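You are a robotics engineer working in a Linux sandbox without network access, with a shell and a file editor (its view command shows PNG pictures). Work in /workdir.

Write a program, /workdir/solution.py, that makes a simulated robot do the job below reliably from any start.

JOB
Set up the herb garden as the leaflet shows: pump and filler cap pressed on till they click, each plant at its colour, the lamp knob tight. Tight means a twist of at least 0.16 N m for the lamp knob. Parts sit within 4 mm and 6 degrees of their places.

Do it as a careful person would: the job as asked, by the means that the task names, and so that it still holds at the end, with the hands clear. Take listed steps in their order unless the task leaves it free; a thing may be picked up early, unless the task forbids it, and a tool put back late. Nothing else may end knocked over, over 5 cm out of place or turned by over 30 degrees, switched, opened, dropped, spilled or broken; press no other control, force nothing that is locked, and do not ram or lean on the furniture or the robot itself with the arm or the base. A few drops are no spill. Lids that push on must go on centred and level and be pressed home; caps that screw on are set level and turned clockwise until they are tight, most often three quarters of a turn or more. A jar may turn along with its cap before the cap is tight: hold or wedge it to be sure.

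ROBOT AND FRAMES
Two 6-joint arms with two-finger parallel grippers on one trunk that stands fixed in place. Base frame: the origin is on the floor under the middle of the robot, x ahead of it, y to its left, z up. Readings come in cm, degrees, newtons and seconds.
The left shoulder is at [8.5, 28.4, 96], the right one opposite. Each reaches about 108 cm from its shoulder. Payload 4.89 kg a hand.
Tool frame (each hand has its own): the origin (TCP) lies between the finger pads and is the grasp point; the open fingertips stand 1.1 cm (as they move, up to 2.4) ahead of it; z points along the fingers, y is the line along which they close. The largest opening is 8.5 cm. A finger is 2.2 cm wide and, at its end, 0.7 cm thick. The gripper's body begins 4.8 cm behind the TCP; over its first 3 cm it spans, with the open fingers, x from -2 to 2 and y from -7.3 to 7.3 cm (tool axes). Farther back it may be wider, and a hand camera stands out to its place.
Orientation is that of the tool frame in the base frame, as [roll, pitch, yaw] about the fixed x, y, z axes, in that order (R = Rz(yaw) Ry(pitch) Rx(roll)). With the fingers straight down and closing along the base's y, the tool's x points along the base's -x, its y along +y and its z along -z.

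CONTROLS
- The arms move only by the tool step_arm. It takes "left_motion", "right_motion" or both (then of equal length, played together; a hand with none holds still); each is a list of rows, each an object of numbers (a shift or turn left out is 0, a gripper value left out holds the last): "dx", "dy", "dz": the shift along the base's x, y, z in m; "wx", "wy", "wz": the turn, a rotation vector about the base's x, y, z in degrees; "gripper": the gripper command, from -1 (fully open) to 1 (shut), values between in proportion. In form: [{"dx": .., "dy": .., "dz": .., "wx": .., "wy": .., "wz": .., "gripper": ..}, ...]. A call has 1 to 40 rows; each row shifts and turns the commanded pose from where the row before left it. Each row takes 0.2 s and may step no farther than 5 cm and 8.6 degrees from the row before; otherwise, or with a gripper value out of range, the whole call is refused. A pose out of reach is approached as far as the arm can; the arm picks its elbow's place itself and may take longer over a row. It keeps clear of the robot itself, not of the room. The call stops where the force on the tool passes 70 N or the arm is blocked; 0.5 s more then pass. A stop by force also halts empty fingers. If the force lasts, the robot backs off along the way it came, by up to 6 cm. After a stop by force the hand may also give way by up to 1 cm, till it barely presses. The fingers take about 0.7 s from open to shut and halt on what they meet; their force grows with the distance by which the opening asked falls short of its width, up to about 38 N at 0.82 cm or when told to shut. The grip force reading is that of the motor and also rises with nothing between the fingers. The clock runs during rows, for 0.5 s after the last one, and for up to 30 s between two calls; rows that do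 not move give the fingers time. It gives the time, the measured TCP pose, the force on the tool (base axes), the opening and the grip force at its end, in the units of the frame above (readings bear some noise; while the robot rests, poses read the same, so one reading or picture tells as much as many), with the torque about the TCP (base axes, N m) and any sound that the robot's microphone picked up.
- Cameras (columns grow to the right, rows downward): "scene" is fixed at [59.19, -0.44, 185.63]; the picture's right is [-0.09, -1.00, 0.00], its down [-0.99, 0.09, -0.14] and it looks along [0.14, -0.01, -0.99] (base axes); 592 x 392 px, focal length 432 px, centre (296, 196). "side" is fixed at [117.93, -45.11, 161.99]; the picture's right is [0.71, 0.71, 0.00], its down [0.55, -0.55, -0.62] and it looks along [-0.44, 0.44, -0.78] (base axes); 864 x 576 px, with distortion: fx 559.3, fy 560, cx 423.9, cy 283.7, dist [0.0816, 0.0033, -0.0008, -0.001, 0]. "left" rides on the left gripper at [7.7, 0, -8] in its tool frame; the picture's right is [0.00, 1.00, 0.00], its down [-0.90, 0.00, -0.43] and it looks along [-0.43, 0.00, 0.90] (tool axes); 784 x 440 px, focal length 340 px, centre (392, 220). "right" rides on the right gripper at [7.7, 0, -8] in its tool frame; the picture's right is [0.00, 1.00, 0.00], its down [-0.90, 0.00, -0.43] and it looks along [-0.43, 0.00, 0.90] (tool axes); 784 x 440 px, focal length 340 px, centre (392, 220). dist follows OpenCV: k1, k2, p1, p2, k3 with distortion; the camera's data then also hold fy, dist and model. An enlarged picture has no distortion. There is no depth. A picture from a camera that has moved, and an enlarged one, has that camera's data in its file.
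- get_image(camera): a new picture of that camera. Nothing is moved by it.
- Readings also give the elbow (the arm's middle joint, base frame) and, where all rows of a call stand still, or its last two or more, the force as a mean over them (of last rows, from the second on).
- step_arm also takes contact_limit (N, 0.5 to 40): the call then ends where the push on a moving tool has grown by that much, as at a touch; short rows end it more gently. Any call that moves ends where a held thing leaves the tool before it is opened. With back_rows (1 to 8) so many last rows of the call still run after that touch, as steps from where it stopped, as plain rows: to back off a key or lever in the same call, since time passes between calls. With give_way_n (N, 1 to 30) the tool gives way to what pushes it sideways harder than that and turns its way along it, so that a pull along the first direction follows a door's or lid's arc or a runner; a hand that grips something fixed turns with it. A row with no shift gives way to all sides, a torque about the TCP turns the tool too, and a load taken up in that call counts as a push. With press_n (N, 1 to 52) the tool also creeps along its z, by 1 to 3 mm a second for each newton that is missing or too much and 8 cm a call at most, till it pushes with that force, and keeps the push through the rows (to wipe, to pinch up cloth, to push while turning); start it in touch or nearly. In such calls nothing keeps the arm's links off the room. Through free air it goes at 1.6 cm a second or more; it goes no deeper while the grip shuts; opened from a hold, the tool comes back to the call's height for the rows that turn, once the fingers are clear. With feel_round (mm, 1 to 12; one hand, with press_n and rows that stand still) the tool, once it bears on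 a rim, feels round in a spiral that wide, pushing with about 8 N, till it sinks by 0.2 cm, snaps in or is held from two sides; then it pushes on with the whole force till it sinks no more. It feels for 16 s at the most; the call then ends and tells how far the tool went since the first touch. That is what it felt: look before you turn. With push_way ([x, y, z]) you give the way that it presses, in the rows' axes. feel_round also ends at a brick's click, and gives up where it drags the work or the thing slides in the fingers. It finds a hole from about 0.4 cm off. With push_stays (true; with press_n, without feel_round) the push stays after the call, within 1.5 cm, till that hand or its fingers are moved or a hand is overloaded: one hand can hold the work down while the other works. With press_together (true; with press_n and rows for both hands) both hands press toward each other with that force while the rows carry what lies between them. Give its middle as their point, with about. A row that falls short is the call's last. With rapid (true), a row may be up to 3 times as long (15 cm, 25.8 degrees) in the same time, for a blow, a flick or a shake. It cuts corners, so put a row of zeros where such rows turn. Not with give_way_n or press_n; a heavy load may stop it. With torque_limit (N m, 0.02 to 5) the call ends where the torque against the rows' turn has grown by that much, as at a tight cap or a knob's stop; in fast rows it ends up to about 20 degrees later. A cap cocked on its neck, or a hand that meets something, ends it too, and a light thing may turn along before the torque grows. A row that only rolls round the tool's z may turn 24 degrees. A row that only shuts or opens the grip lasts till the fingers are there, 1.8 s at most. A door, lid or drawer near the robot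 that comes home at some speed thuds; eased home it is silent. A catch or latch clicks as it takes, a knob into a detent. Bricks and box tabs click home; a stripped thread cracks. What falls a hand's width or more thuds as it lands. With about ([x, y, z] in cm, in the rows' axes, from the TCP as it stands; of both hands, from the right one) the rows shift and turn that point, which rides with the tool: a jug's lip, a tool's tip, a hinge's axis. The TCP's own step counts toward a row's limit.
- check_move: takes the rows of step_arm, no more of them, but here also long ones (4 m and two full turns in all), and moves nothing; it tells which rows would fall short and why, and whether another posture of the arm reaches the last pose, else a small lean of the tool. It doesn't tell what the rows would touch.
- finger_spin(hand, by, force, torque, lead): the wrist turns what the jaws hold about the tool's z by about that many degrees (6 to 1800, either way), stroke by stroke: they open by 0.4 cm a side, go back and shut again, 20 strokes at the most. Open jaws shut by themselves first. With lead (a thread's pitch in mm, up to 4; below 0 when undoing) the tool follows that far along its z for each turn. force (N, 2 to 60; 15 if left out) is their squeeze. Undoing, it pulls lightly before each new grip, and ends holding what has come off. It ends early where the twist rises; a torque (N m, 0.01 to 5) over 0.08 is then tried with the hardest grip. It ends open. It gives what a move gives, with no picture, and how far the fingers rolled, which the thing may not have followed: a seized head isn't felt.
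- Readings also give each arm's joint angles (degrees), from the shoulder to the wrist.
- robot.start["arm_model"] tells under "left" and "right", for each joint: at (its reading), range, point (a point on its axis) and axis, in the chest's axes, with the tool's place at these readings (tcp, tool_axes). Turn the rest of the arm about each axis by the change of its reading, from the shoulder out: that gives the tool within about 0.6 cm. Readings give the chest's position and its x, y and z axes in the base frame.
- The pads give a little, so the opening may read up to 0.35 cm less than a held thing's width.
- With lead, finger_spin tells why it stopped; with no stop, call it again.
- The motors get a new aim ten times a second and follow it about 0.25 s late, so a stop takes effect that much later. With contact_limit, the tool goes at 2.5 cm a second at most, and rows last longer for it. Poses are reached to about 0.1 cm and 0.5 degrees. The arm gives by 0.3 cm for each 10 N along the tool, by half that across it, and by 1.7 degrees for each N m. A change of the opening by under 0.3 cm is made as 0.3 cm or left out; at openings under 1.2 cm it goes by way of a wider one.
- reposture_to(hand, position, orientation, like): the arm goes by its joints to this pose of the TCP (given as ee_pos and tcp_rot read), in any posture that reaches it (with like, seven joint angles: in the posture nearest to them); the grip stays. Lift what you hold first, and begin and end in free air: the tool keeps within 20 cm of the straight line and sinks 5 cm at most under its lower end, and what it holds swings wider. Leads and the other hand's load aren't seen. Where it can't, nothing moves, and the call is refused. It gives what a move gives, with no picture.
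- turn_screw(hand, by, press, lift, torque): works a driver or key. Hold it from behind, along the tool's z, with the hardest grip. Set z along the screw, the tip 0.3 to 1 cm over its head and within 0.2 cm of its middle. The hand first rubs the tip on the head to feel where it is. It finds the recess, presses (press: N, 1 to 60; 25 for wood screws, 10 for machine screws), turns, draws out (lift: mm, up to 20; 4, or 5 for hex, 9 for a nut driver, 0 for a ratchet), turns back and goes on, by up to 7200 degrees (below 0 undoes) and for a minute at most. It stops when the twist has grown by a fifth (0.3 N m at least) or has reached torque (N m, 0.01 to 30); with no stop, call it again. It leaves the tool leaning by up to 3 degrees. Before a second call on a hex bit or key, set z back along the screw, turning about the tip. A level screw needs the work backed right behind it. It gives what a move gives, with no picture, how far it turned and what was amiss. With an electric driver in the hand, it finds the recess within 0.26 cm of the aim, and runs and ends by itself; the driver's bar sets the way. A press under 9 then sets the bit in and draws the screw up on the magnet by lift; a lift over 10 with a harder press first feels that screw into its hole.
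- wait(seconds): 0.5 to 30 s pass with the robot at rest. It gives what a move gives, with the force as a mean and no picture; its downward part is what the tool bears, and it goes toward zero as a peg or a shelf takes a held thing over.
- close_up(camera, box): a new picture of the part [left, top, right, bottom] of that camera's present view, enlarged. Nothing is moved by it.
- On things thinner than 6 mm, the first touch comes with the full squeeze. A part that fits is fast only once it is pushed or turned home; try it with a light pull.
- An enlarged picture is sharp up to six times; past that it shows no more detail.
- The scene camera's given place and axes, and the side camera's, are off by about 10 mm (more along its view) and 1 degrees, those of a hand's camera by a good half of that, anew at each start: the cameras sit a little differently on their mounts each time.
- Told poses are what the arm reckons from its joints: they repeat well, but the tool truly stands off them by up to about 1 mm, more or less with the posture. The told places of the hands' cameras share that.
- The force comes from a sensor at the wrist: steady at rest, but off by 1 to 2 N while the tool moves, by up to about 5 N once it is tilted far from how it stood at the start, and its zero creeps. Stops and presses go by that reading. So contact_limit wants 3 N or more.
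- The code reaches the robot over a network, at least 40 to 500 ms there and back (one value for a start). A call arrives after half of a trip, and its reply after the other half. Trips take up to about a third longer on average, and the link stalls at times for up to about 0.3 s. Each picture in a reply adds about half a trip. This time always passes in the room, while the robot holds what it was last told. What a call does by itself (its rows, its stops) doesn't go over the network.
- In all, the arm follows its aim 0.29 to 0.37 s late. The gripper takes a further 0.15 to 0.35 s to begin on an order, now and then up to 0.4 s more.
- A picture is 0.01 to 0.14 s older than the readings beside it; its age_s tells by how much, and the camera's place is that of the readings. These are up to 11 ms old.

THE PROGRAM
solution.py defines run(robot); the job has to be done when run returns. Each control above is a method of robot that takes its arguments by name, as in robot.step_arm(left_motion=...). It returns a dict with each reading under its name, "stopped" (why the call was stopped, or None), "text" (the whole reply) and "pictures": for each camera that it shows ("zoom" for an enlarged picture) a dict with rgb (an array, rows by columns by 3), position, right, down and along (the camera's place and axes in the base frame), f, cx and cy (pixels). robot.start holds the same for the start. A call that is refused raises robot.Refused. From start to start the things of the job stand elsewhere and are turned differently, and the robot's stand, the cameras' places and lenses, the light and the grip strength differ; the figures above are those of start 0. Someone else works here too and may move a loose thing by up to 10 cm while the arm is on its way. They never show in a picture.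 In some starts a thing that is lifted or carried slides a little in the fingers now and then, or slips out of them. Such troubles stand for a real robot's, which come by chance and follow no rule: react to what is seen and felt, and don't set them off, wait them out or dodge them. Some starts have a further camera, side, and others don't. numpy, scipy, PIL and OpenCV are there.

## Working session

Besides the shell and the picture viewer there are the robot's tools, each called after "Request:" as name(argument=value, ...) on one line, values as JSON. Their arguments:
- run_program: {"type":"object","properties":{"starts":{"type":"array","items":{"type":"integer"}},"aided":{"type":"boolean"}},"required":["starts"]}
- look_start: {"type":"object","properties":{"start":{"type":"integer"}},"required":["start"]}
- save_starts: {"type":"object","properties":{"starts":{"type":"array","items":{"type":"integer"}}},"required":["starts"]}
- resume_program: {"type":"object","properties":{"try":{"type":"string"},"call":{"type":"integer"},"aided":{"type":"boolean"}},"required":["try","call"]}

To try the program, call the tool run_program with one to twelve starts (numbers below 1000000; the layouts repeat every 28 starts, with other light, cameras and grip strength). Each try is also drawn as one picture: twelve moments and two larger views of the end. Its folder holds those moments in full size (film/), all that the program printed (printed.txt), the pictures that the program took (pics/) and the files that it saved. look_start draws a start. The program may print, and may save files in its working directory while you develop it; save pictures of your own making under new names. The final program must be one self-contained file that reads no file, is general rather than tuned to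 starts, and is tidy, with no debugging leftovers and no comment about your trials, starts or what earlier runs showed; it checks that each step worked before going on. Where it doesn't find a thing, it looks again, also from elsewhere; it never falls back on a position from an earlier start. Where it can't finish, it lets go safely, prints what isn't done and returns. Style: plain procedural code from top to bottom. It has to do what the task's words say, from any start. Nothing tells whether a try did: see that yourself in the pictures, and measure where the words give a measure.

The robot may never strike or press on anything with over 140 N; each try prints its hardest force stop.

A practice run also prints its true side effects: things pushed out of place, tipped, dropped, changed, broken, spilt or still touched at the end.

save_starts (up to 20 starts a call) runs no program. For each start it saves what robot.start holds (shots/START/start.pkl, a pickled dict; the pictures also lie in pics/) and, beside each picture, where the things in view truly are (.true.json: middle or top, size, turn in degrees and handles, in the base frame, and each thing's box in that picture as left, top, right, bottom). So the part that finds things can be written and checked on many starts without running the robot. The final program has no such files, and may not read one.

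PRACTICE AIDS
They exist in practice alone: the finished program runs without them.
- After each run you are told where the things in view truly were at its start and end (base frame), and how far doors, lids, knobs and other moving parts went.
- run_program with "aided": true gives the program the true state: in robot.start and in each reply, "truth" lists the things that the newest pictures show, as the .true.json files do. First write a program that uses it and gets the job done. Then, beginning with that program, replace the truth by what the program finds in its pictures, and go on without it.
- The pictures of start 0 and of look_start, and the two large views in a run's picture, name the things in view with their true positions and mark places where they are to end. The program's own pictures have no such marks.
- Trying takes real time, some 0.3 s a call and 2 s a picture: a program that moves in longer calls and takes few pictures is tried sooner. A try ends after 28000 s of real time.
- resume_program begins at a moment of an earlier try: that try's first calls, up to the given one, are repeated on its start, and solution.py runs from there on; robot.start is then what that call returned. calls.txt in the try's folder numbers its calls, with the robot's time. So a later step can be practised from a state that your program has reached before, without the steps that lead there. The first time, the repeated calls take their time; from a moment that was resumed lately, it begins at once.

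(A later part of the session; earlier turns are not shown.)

View /workdir/runs/002_start0/film.png

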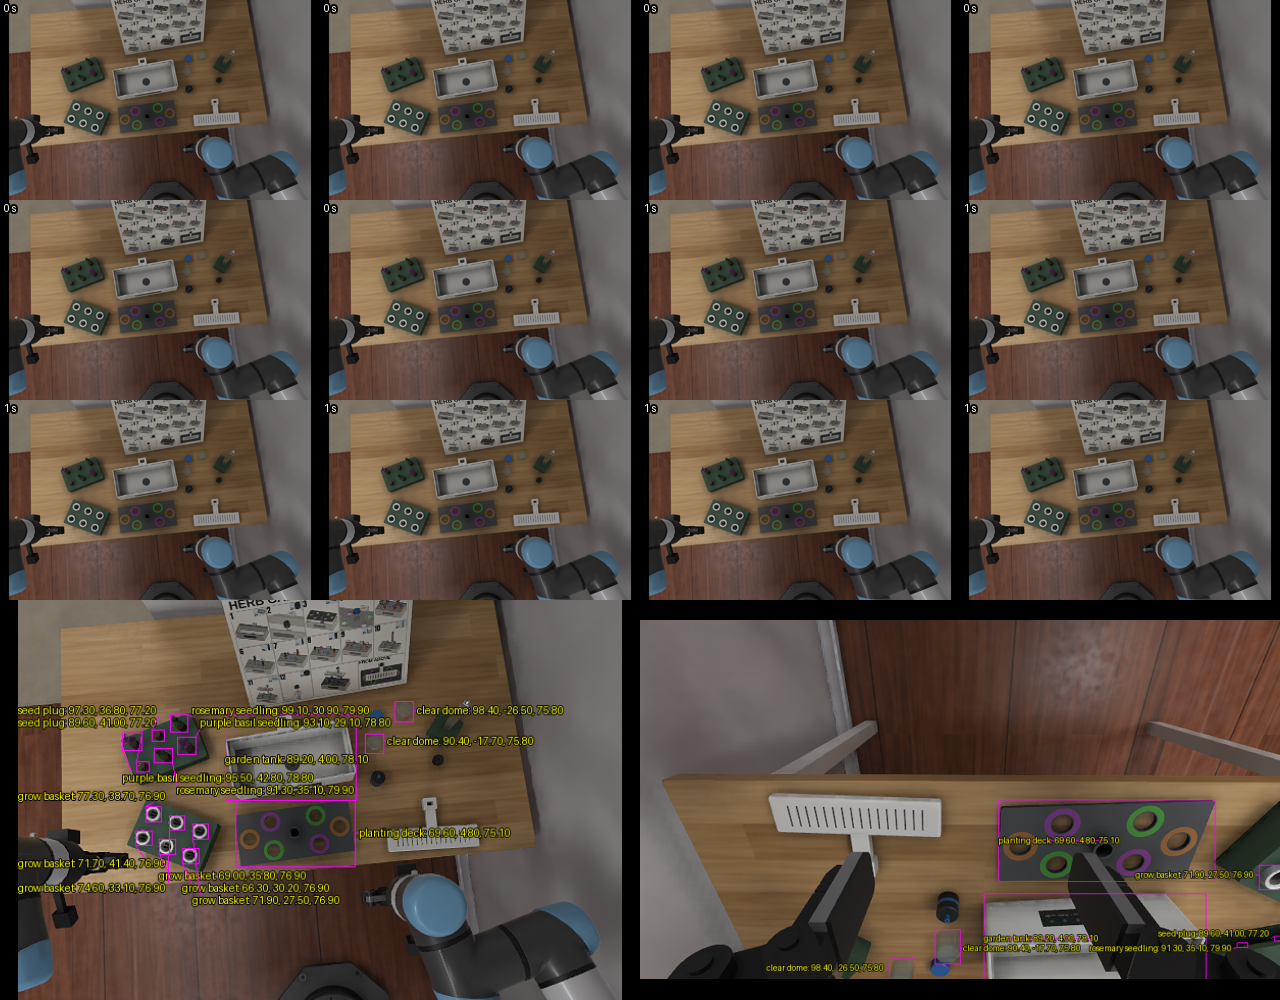

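View /workdir/runs/002_start0/pics/001_zoom.png

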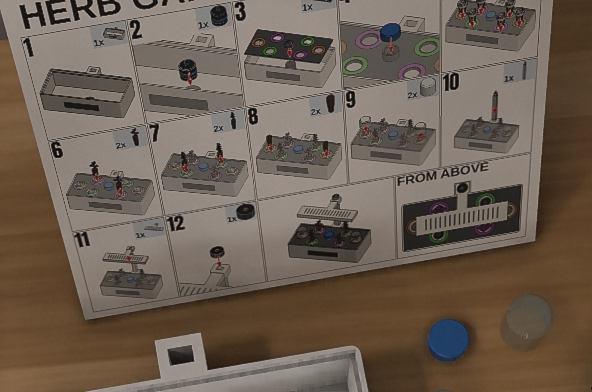

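View /workdir/runs/002_start0/pics/002_zoom.png

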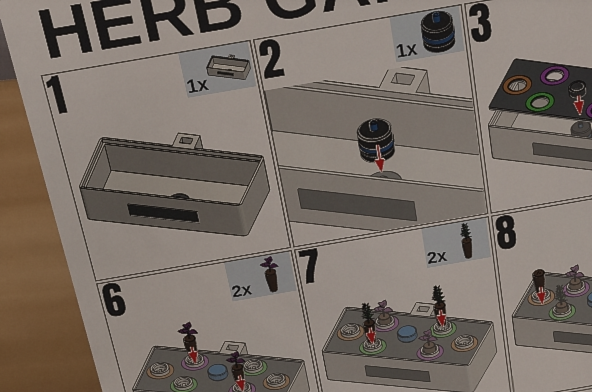

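View /workdir/runs/002_start0/pics/003_zoom.png

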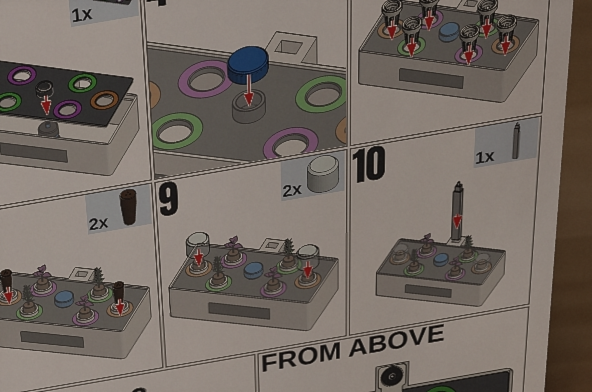

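View /workdir/runs/002_start0/pics/004_zoom.png

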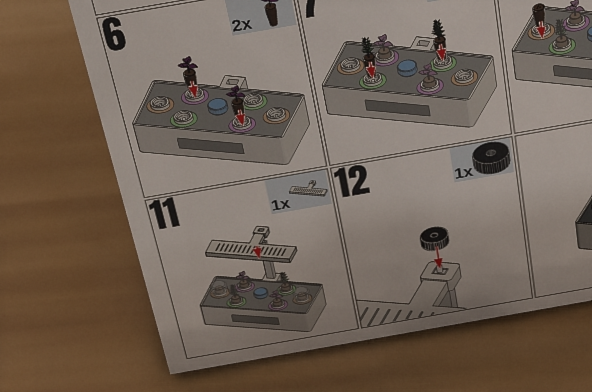

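View /workdir/runs/002_start0/pics/005_zoom.png

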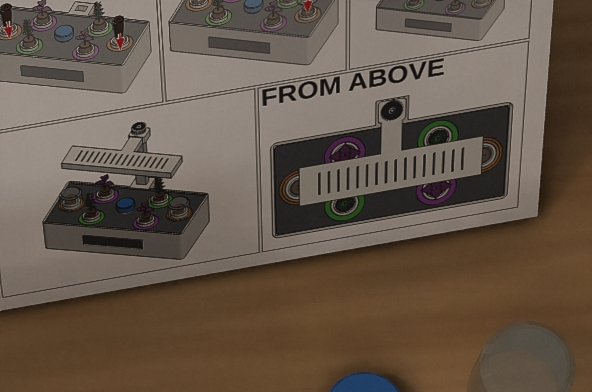

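View /workdir/runs/002_start0/pics/006_zoom.png

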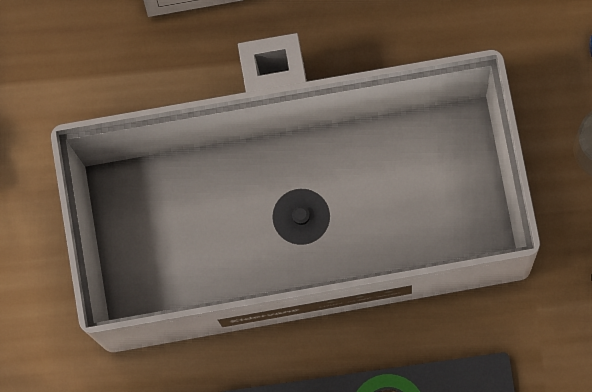

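View /workdir/runs/002_start0/pics/007_zoom.png

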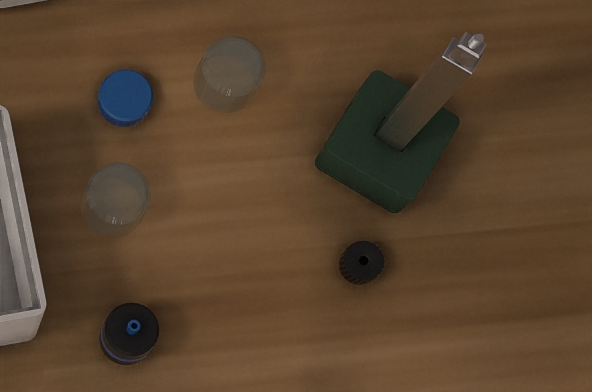

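View /workdir/runs/002_start0/pics/008_zoom.png

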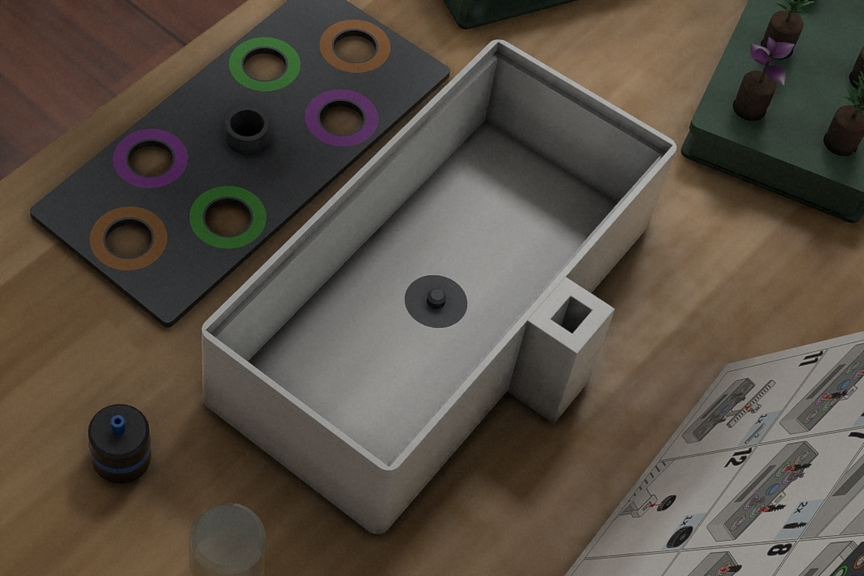

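View /workdir/runs/002_start0/pics/009_zoom.png

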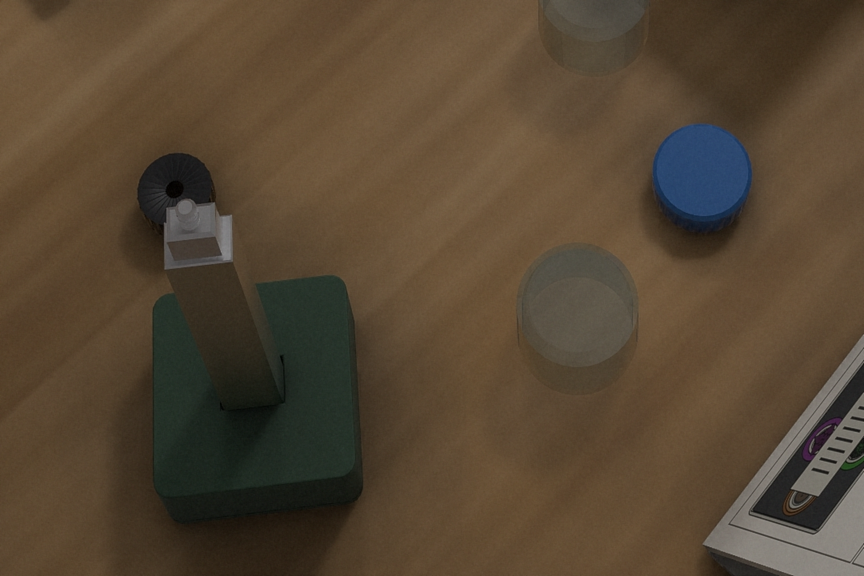

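View /workdir/runs/002_start0/pics/010_zoom.png

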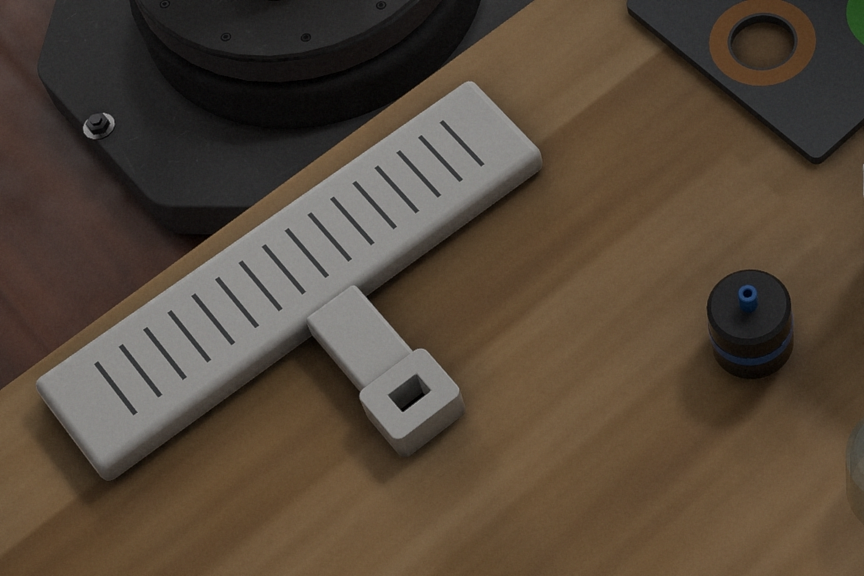

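View /workdir/runs/002_start0/pics/011_zoom.png

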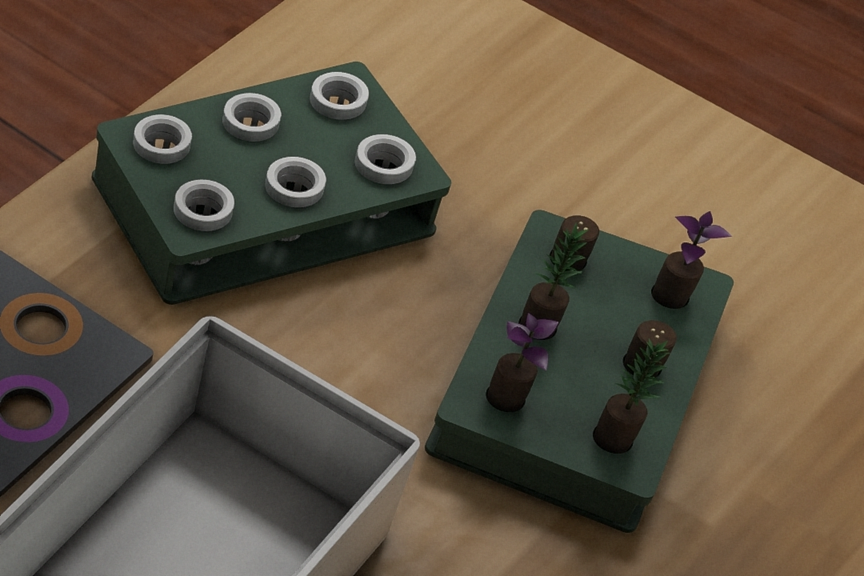

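```bash
cd /workdir; cat > mont.py <<'EOF'
import sys, cv2, numpy as np
def montage(files, out, cols=3, scale=1.0, labels=None):
    ims=[cv2.imread(f) if isinstance(f,str) else f for f in files]
    h=max(i.shape[0] for i in ims); w=max(i.shape[1] for i in ims)
    rows=(len(ims)+cols-1)//cols
    M=np.zeros((rows*h,cols*w,3),np.uint8)
    for k,i in enumerate(ims):
        i=i.copy()
        lab = labels[k] if labels else (files[k][-28:] if isinstance(files[k],str) else str(k))
        cv2.putText(i,lab,(4,14),0,0.5,(0,255,255),1)
        M[(k//cols)*h:(k//cols)*h+i.shape[0],(k%cols)*w:(k%cols)*w+i.shape[1]]=i
    if scale!=1: M=cv2.resize(M,None,fx=scale,fy=scale,interpolation=cv2.INTER_AREA)
    cv2.imwrite(out,M)
if __name__=='__main__':
    montage(sys.argv[4:],sys.argv[1],int(sys.argv[2]),float(sys.argv[3]))
EOF
mkdir -p v; ls shots/1/pics; python3 mont.py v/a.png 3 1 shots/{1,2,3,4,5,6}/pics/000_scene.png;  python3 mont.py v/b.png 3 1 shots/{7,8,9,10,11,12,13}/pics/000_scene.png
python3 - <<'EOF'
import json,pickle
for s in range(14):
    d=pickle.load(open(f'shots/{s}/start.pkl','rb'))
    print('==',s,d['left_ee_pos'],d['right_ee_pos'],d['left_tcp_rot'],d['chest position'],d['chest axes'],d['pictures']['scene']['position'],d['pictures']['scene']['f'],d['pictures']['scene']['rgb'].shape, d['pictures']['left']['rgb'].shape, d['pictures']['left']['f'], list(d['pictures']['scene'].keys()))
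    t=json.load(open(f'shots/{s}/pics/000_scene.true.json'))['things']
    seen=set()
    for x in t:
        if x['name'] not in seen:
            print('   ',x['name'],x['centre'],x['size'],x['yaw'],x['foot_top_z'], sum(y['name']==x['name'] for y in t))
        seen.add(x['name'])
EOF
```

```text
000_left.json
000_left.png
000_left.true.json
000_right.json
000_right.png
000_right.true.json
000_scene.json
000_scene.png
000_scene.true.json
000_side.json
000_side.png
000_side.true.json
== 0 [64.58, 39.03, 106.37] [53.99, -15.09, 100.14] [-180.0, 0.0, -180.0] [0.0, 0.01, 96.01] [[1.0, 0.0, 0.0], [0.0, 1.0, 0.0], [0.0, 0.0, 1.0]] [ 59.19  -0.44 185.63] 431.5 (392, 592, 3) (440, 784, 3) 339.5 ['position', 'right', 'down', 'along', 'f', 'cx', 'cy', 'age_s', 'rgb']
    garden tank [89.2, 4.0, 78.1] [30.0, 17.4, 8.3] -85.0 [74.0, 82.3] 1
    planting deck [69.6, 4.8, 75.1] [29.0, 13.0, 2.2] -88.0 [74.0, 76.2] 1
    grow basket [71.7, 41.4, 76.9] [3.6, 3.4, 4.8] -116.0 [74.5, 79.3] 6
    purple basil seedling [95.5, 42.8, 78.8] [3.9, 3.3, 8.8] -73.0 [74.4, 83.2] 2
    rosemary seedling [99.1, 30.9, 79.9] [2.2, 2.2, 11.0] 27.0 [74.4, 85.4] 2
    seed plug [89.6, 41.0, 77.2] [2.2, 2.2, 5.7] 127.0 [74.4, 80.1] 2
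    clear dome [90.4, -17.7, 75.8] [4.4, 4.4, 3.7] -64.0 [74.0, 77.7] 2
== 1 [68.35, 33.93, 104.27] [54.02, -14.99, 108.6] [180.0, 0.0, 180.0] [0.0, -0.02, 96.01] [[1.0, 0.0, 0.0], [0.0, 1.0, 0.0], [0.0, 0.0, 1.0]] [ 52.66   0.93 185.09] 476.5 (392, 592, 3) (440, 784, 3) 339.5 ['position', 'right', 'down', 'along', 'f', 'cx', 'cy', 'age_s', 'rgb']
    garden tank [90.7, 2.9, 78.1] [30.0, 17.4, 8.3] -79.0 [74.0, 82.3] 1
    planting deck [68.5, 8.5, 75.1] [29.0, 13.0, 2.2] -90.0 [74.0, 76.2] 1
    grow basket [73.8, 45.3, 76.9] [3.6, 3.4, 4.8] -105.0 [74.5, 79.3] 6
    purple basil seedling [95.9, 38.6, 78.8] [3.9, 3.3, 8.8] -93.0 [74.4, 83.2] 2
    rosemary seedling [95.2, 26.2, 79.9] [2.2, 2.2, 11.0] 7.0 [74.4, 85.4] 2
    seed plug [89.7, 38.9, 77.2] [2.2, 2.2, 5.7] 107.0 [74.4, 80.1] 2
    clear dome [93.9, -18.1, 75.8] [4.4, 4.4, 3.7] -93.0 [74.0, 77.7] 2
== 2 [60.52, 33.5, 102.87] [62.74, -20.22, 111.02] [-180.0, 0.0, -180.0] [0.01, 0.01, 96.01] [[1.0, 0.0, 0.0], [0.0, 1.0, 0.0], [0.0, 0.0, 1.0]] [ 46.94 -11.14 217.28] 538.5 (392, 592, 3) (440, 784, 3) 339.5 ['position', 'right', 'down', 'along', 'f', 'cx', 'cy', 'age_s', 'rgb']
    garden tank [91.6, 5.2, 78.1] [30.0, 17.4, 8.3] -92.0 [74.0, 82.3] 1
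    planting deck [68.8, 3.2, 75.1] [29.0, 13.0, 2.2] -88.0 [74.0, 76.2] 1
    grow basket [70.3, 45.0, 76.9] [3.6, 3.4, 4.8] -88.0 [74.5, 79.3] 6
    purple basil seedling [93.0, 42.9, 78.8] [3.9, 3.3, 8.8] -83.0 [74.4, 83.2] 2
    rosemary seedling [94.4, 30.6, 79.9] [2.2, 2.2, 11.0] 17.0 [74.4, 85.4] 2
    seed plug [86.8, 42.2, 77.2] [2.2, 2.2, 5.7] 117.0 [74.4, 80.1] 2
    clear dome [93.7, -18.9, 75.8] [4.4, 4.4, 3.7] -106.0 [74.0, 77.7] 2
== 3 [62.07, 34.33, 104.49] [58.18, -17.67, 103.91] [-180.0, 0.0, -179.9] [-0.01, -0.0, 96.01] [[1.0, 0.0, 0.0], [0.0, 1.0, 0.0], [0.0, 0.0, 1.0]] [ 37.67 -10.7  216.88] 538.5 (392, 592, 3) (440, 784, 3) 339.5 ['position', 'right', 'down', 'along', 'f', 'cx', 'cy', 'age_s', 'rgb']
    garden tank [89.4, 5.1, 78.1] [30.0, 17.4, 8.3] -90.0 [74.0, 82.3] 1
    planting deck [72.2, 1.0, 75.1] [29.0, 13.0, 2.2] -91.0 [74.0, 76.2] 1
    grow basket [67.7, 37.4, 76.9] [3.6, 3.4, 4.8] -64.0 [74.5, 79.3] 6
    purple basil seedling [95.8, 43.8, 78.8] [3.9, 3.3, 8.8] -81.0 [74.4, 83.2] 2
    rosemary seedling [97.6, 31.6, 79.9] [2.2, 2.2, 11.0] 19.0 [74.4, 85.4] 2
    seed plug [89.6, 42.9, 77.2] [2.2, 2.2, 5.7] 119.0 [74.4, 80.1] 2
    clear dome [95.7, -17.4, 75.8] [4.4, 4.4, 3.7] -81.0 [74.0, 77.7] 2
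== 4 [55.31, 24.25, 108.03] [69.91, -21.05, 100.4] [-179.9, -0.1, -179.9] [0.01, 0.0, 95.99] [[1.0, 0.0, 0.0], [0.0, 1.0, 0.0], [0.0, 0.0, 1.0]] [ 53.78   5.49 184.36] 420.0 (392, 592, 3) (440, 784, 3) 339.5 ['position', 'right', 'down', 'along', 'f', 'cx', 'cy', 'age_s', 'rgb']
    garden tank [93.0, 3.8, 78.1] [30.0, 17.4, 8.3] -85.0 [74.0, 82.3] 1
    planting deck [73.1, 1.3, 75.1] [29.0, 13.0, 2.2] -96.0 [74.0, 76.2] 1
    grow basket [65.7, 36.4, 76.9] [3.6, 3.4, 4.8] -85.0 [74.5, 79.3] 6
    purple basil seedling [89.9, 41.3, 78.8] [3.9, 3.3, 8.8] -83.0 [74.4, 83.2] 2
    rosemary seedling [91.5, 29.0, 79.9] [2.2, 2.2, 11.0] 17.0 [74.4, 85.4] 2
    seed plug [83.8, 40.6, 77.2] [2.2, 2.2, 5.7] 117.0 [74.4, 80.1] 2
    clear dome [94.2, -16.0, 75.8] [4.4, 4.4, 3.7] -80.0 [74.0, 77.7] 2
== 5 [53.93, 27.39, 102.77] [54.19, -14.28, 110.76] [180.0, 0.0, -180.0] [-0.02, 0.0, 96.0] [[1.0, 0.0, 0.0], [0.0, 1.0, 0.0], [0.0, 0.0, 1.0]] [ 40.86   4.21 178.14] 451.5 (392, 592, 3) (440, 784, 3) 339.5 ['position', 'right', 'down', 'along', 'f', 'cx', 'cy', 'age_s', 'rgb']
    garden tank [91.0, 4.0, 78.1] [30.0, 17.4, 8.3] -91.0 [74.0, 82.3] 1
    planting deck [71.0, 3.1, 75.1] [29.0, 13.0, 2.2] -85.0 [74.0, 76.2] 1
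    grow basket [70.2, 36.8, 76.9] [3.6, 3.4, 4.8] -94.0 [74.5, 79.3] 6
    purple basil seedling [92.4, 37.0, 78.8] [3.9, 3.3, 8.8] -91.0 [74.4, 83.2] 2
    rosemary seedling [92.1, 24.6, 79.9] [2.2, 2.2, 11.0] 9.0 [74.4, 85.4] 2
    seed plug [86.2, 37.2, 77.2] [2.2, 2.2, 5.7] 109.0 [74.4, 80.1] 2
    clear dome [92.9, -17.9, 75.8] [4.4, 4.4, 3.7] -105.0 [74.0, 77.7] 2
== 6 [69.82, 29.76, 103.22] [61.97, -18.48, 101.51] [180.0, 0.0, -180.0] [-0.01, -0.0, 96.01] [[1.0, 0.0, 0.0], [0.0, 1.0, 0.0], [0.0, 0.0, 1.0]] [ 72.6   -8.57 186.37] 360.2 (392, 592, 3) (440, 784, 3) 339.5 ['position', 'right', 'down', 'along', 'f', 'cx', 'cy', 'age_s', 'rgb']
    garden tank [90.3, 2.0, 78.1] [30.0, 17.4, 8.3] -91.0 [74.0, 82.3] 1
    planting deck [71.4, 5.5, 75.1] [29.0, 13.0, 2.2] -95.0 [74.0, 76.2] 1
    grow basket [66.1, 40.5, 76.9] [3.6, 3.4, 4.8] -83.0 [74.5, 79.3] 6
    purple basil seedling [93.9, 41.8, 78.8] [3.9, 3.3, 8.8] -114.0 [74.4, 83.2] 2
    rosemary seedling [88.8, 30.5, 79.9] [2.2, 2.2, 11.0] -14.0 [74.4, 85.4] 2
    seed plug [88.2, 44.3, 77.2] [2.2, 2.2, 5.7] 86.0 [74.4, 80.1] 2
    clear dome [94.3, -17.8, 75.8] [4.4, 4.4, 3.7] -75.0 [74.0, 77.7] 2
== 7 [53.17, 30.46, 109.95] [53.06, -18.2, 105.13] [-180.0, 0.0, -180.0] [0.0, 0.0, 96.0] [[1.0, 0.0, 0.0], [0.0, 1.0, 0.0], [0.0, 0.0, 1.0]] [ 62.22  -7.12 183.45] 436.2 (392, 592, 3) (440, 784, 3) 339.5 ['position', 'right', 'down', 'along', 'f', 'cx', 'cy', 'age_s', 'rgb']
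    garden tank [90.9, 3.1, 78.1] [30.0, 17.4, 8.3] -80.0 [74.0, 82.3] 1
    planting deck [69.7, 1.3, 75.1] [29.0, 13.0, 2.2] -94.0 [74.0, 76.2] 1
    grow basket [65.8, 41.6, 76.9] [3.6, 3.4, 4.8] -84.0 [74.5, 79.3] 6
    purple basil seedling [89.3, 39.4, 78.8] [3.9, 3.3, 8.8] -73.0 [74.4, 83.2] 2
    rosemary seedling [92.9, 27.6, 79.9] [2.2, 2.2, 11.0] 27.0 [74.4, 85.4] 2
    seed plug [83.3, 37.6, 77.2] [2.2, 2.2, 5.7] 127.0 [74.4, 80.1] 2
    clear dome [94.3, -18.9, 75.8] [4.4, 4.4, 3.7] -77.0 [74.0, 77.7] 2
== 8 [54.15, 26.05, 102.21] [61.29, -26.68, 108.42] [180.0, 0.0, -180.0] [-0.0, -0.01, 96.0] [[1.0, 0.0, 0.0], [0.0, 1.0, 0.0], [0.0, 0.0, 1.0]] [ 54.2  -15.83 183.4 ] 411.5 (392, 592, 3) (440, 784, 3) 339.5 ['position', 'right', 'down', 'along', 'f', 'cx', 'cy', 'age_s', 'rgb']
    garden tank [91.3, 5.0, 78.1] [30.0, 17.4, 8.3] -85.0 [74.0, 82.3] 1
    planting deck [68.1, 3.9, 75.1] [29.0, 13.0, 2.2] -90.0 [74.0, 76.2] 1
    grow basket [66.5, 42.7, 76.9] [3.6, 3.4, 4.8] -91.0 [74.5, 79.3] 6
    purple basil seedling [92.9, 40.1, 78.8] [3.9, 3.3, 8.8] -106.0 [74.4, 83.2] 2
    rosemary seedling [89.4, 28.2, 79.9] [2.2, 2.2, 11.0] -6.0 [74.4, 85.4] 2
    seed plug [87.0, 41.9, 77.2] [2.2, 2.2, 5.7] 94.0 [74.4, 80.1] 2
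    clear dome [91.1, -18.3, 75.8] [4.4, 4.4, 3.7] -109.0 [74.0, 77.7] 2
== 9 [67.36, 38.34, 108.53] [53.6, -16.34, 106.23] [180.0, 0.0, -180.0] [-0.0, -0.01, 96.0] [[1.0, 0.0, 0.0], [0.0, 1.0, 0.0], [0.0, 0.0, 1.0]] [ 52.83 -23.3  180.24] 438.2 (392, 592, 3) (440, 784, 3) 339.5 ['position', 'right', 'down', 'along', 'f', 'cx', 'cy', 'age_s', 'rgb']
    garden tank [89.9, 3.4, 78.1] [30.0, 17.4, 8.3] -90.0 [74.0, 82.3] 1
    planting deck [68.9, 9.3, 75.1] [29.0, 13.0, 2.2] -89.0 [74.0, 76.2] 1
    grow basket [66.3, 42.2, 76.9] [3.6, 3.4, 4.8] -67.0 [74.5, 79.3] 6
    purple basil seedling [93.6, 42.6, 78.8] [3.9, 3.3, 8.8] -85.0 [74.4, 83.2] 2
    rosemary seedling [94.7, 30.3, 79.9] [2.2, 2.2, 11.0] 15.0 [74.4, 85.4] 2
    seed plug [87.4, 42.1, 77.2] [2.2, 2.2, 5.7] 115.0 [74.4, 80.1] 2
    clear dome [92.9, -16.2, 75.8] [4.4, 4.4, 3.7] -107.0 [74.0, 77.7] 2
== 10 [57.92, 33.4, 108.38] [59.19, -16.51, 103.89] [-179.9, -0.1, 180.0] [-0.01, -0.02, 96.0] [[1.0, 0.0, 0.0], [0.0, 1.0, 0.0], [0.0, 0.0, 1.0]] [ 85.37   4.36 185.73] 331.1 (392, 592, 3) (440, 784, 3) 339.5 ['position', 'right', 'down', 'along', 'f', 'cx', 'cy', 'age_s', 'rgb']
    garden tank [90.0, 1.7, 78.1] [30.0, 17.4, 8.3] -93.0 [74.0, 82.3] 1
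    planting deck [72.0, 5.1, 75.1] [29.0, 13.0, 2.2] -91.0 [74.0, 76.2] 1
    grow basket [69.9, 41.1, 76.9] [3.6, 3.4, 4.8] -91.0 [74.5, 79.3] 6
    purple basil seedling [92.0, 38.6, 78.8] [3.9, 3.3, 8.8] -88.0 [74.4, 83.2] 2
    rosemary seedling [92.5, 26.2, 79.9] [2.2, 2.2, 11.0] 12.0 [74.4, 85.4] 2
    seed plug [85.8, 38.4, 77.2] [2.2, 2.2, 5.7] 112.0 [74.4, 80.1] 2
    clear dome [99.7, -17.9, 75.8] [4.4, 4.4, 3.7] -78.0 [74.0, 77.7] 2
== 11 [53.43, 33.28, 101.02] [52.84, -18.62, 105.78] [-179.9, -0.1, -179.9] [0.0, 0.0, 96.01] [[1.0, 0.0, 0.0], [0.0, 1.0, 0.0], [0.0, 0.0, 1.0]] [ 63.17  30.09 179.88] 356.5 (392, 592, 3) (440, 784, 3) 339.5 ['position', 'right', 'down', 'along', 'f', 'cx', 'cy', 'age_s', 'rgb']
    garden tank [87.8, 1.8, 78.1] [30.0, 17.4, 8.3] -88.0 [74.0, 82.3] 1
    planting deck [68.5, 2.2, 75.1] [29.0, 13.0, 2.2] -91.0 [74.0, 76.2] 1
    grow basket [74.3, 40.8, 76.9] [3.6, 3.4, 4.8] -113.0 [74.5, 79.3] 6
    purple basil seedling [96.4, 41.8, 78.8] [3.9, 3.3, 8.8] -70.0 [74.4, 83.2] 2
    rosemary seedling [100.7, 30.2, 79.9] [2.2, 2.2, 11.0] 30.0 [74.4, 85.4] 2
    seed plug [90.6, 39.7, 77.2] [2.2, 2.2, 5.7] 130.0 [74.4, 80.1] 2
    clear dome [93.4, -17.8, 75.8] [4.4, 4.4, 3.7] -96.0 [74.0, 77.7] 2
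== 12 [58.28, 39.18, 109.93] [65.22, -14.61, 103.03] [-180.0, 0.0, -180.0] [0.0, 0.01, 95.99] [[1.0, 0.0, 0.0], [0.0, 1.0, 0.0], [0.0, 0.0, 1.0]] [ 60.33  12.15 184.42] 325.1 (392, 592, 3) (440, 784, 3) 339.5 ['position', 'right', 'down', 'along', 'f', 'cx', 'cy', 'age_s', 'rgb']
    garden tank [91.9, 3.5, 78.1] [30.0, 17.4, 8.3] -94.0 [74.0, 82.3] 1
    planting deck [70.5, 6.7, 75.1] [29.0, 13.0, 2.2] -93.0 [74.0, 76.2] 1
    grow basket [70.5, 45.2, 76.9] [3.6, 3.4, 4.8] -81.0 [74.5, 79.3] 6
    purple basil seedling [93.9, 44.0, 78.8] [3.9, 3.3, 8.8] -77.0 [74.4, 83.2] 2
    rosemary seedling [96.7, 31.9, 79.9] [2.2, 2.2, 11.0] 23.0 [74.4, 85.4] 2
    seed plug [87.9, 42.6, 77.2] [2.2, 2.2, 5.7] 123.0 [74.4, 80.1] 2
    clear dome [97.2, -18.8, 75.8] [4.4, 4.4, 3.7] -72.0 [74.0, 77.7] 2
== 13 [59.1, 29.89, 109.05] [62.08, -24.98, 105.31] [-180.0, 0.0, -180.0] [-0.01, 0.01, 96.0] [[1.0, 0.0, 0.0], [0.0, 1.0, 0.0], [0.0, 0.0, 1.0]] [ 48.11 -18.83 180.43] 419.1 (392, 592, 3) (440, 784, 3) 339.5 ['position', 'right', 'down', 'along', 'f', 'cx', 'cy', 'age_s', 'rgb']
    garden tank [90.9, 3.5, 78.1] [30.0, 17.4, 8.3] -90.0 [74.0, 82.3] 1
    planting deck [68.5, 5.2, 75.1] [29.0, 13.0, 2.2] -90.0 [74.0, 76.2] 1
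    grow basket [70.3, 40.5, 76.9] [3.6, 3.4, 4.8] -100.0 [74.5, 79.3] 6
    purple basil seedling [92.6, 40.6, 78.8] [3.9, 3.3, 8.8] -79.0 [74.4, 83.2] 2
    rosemary seedling [94.9, 28.4, 79.9] [2.2, 2.2, 11.0] 21.0 [74.4, 85.4] 2
    seed plug [86.6, 39.5, 77.2] [2.2, 2.2, 5.7] 121.0 [74.4, 80.1] 2
    clear dome [93.5, -17.0, 75.8] [4.4, 4.4, 3.7] -118.0 [74.0, 77.7] 2
```

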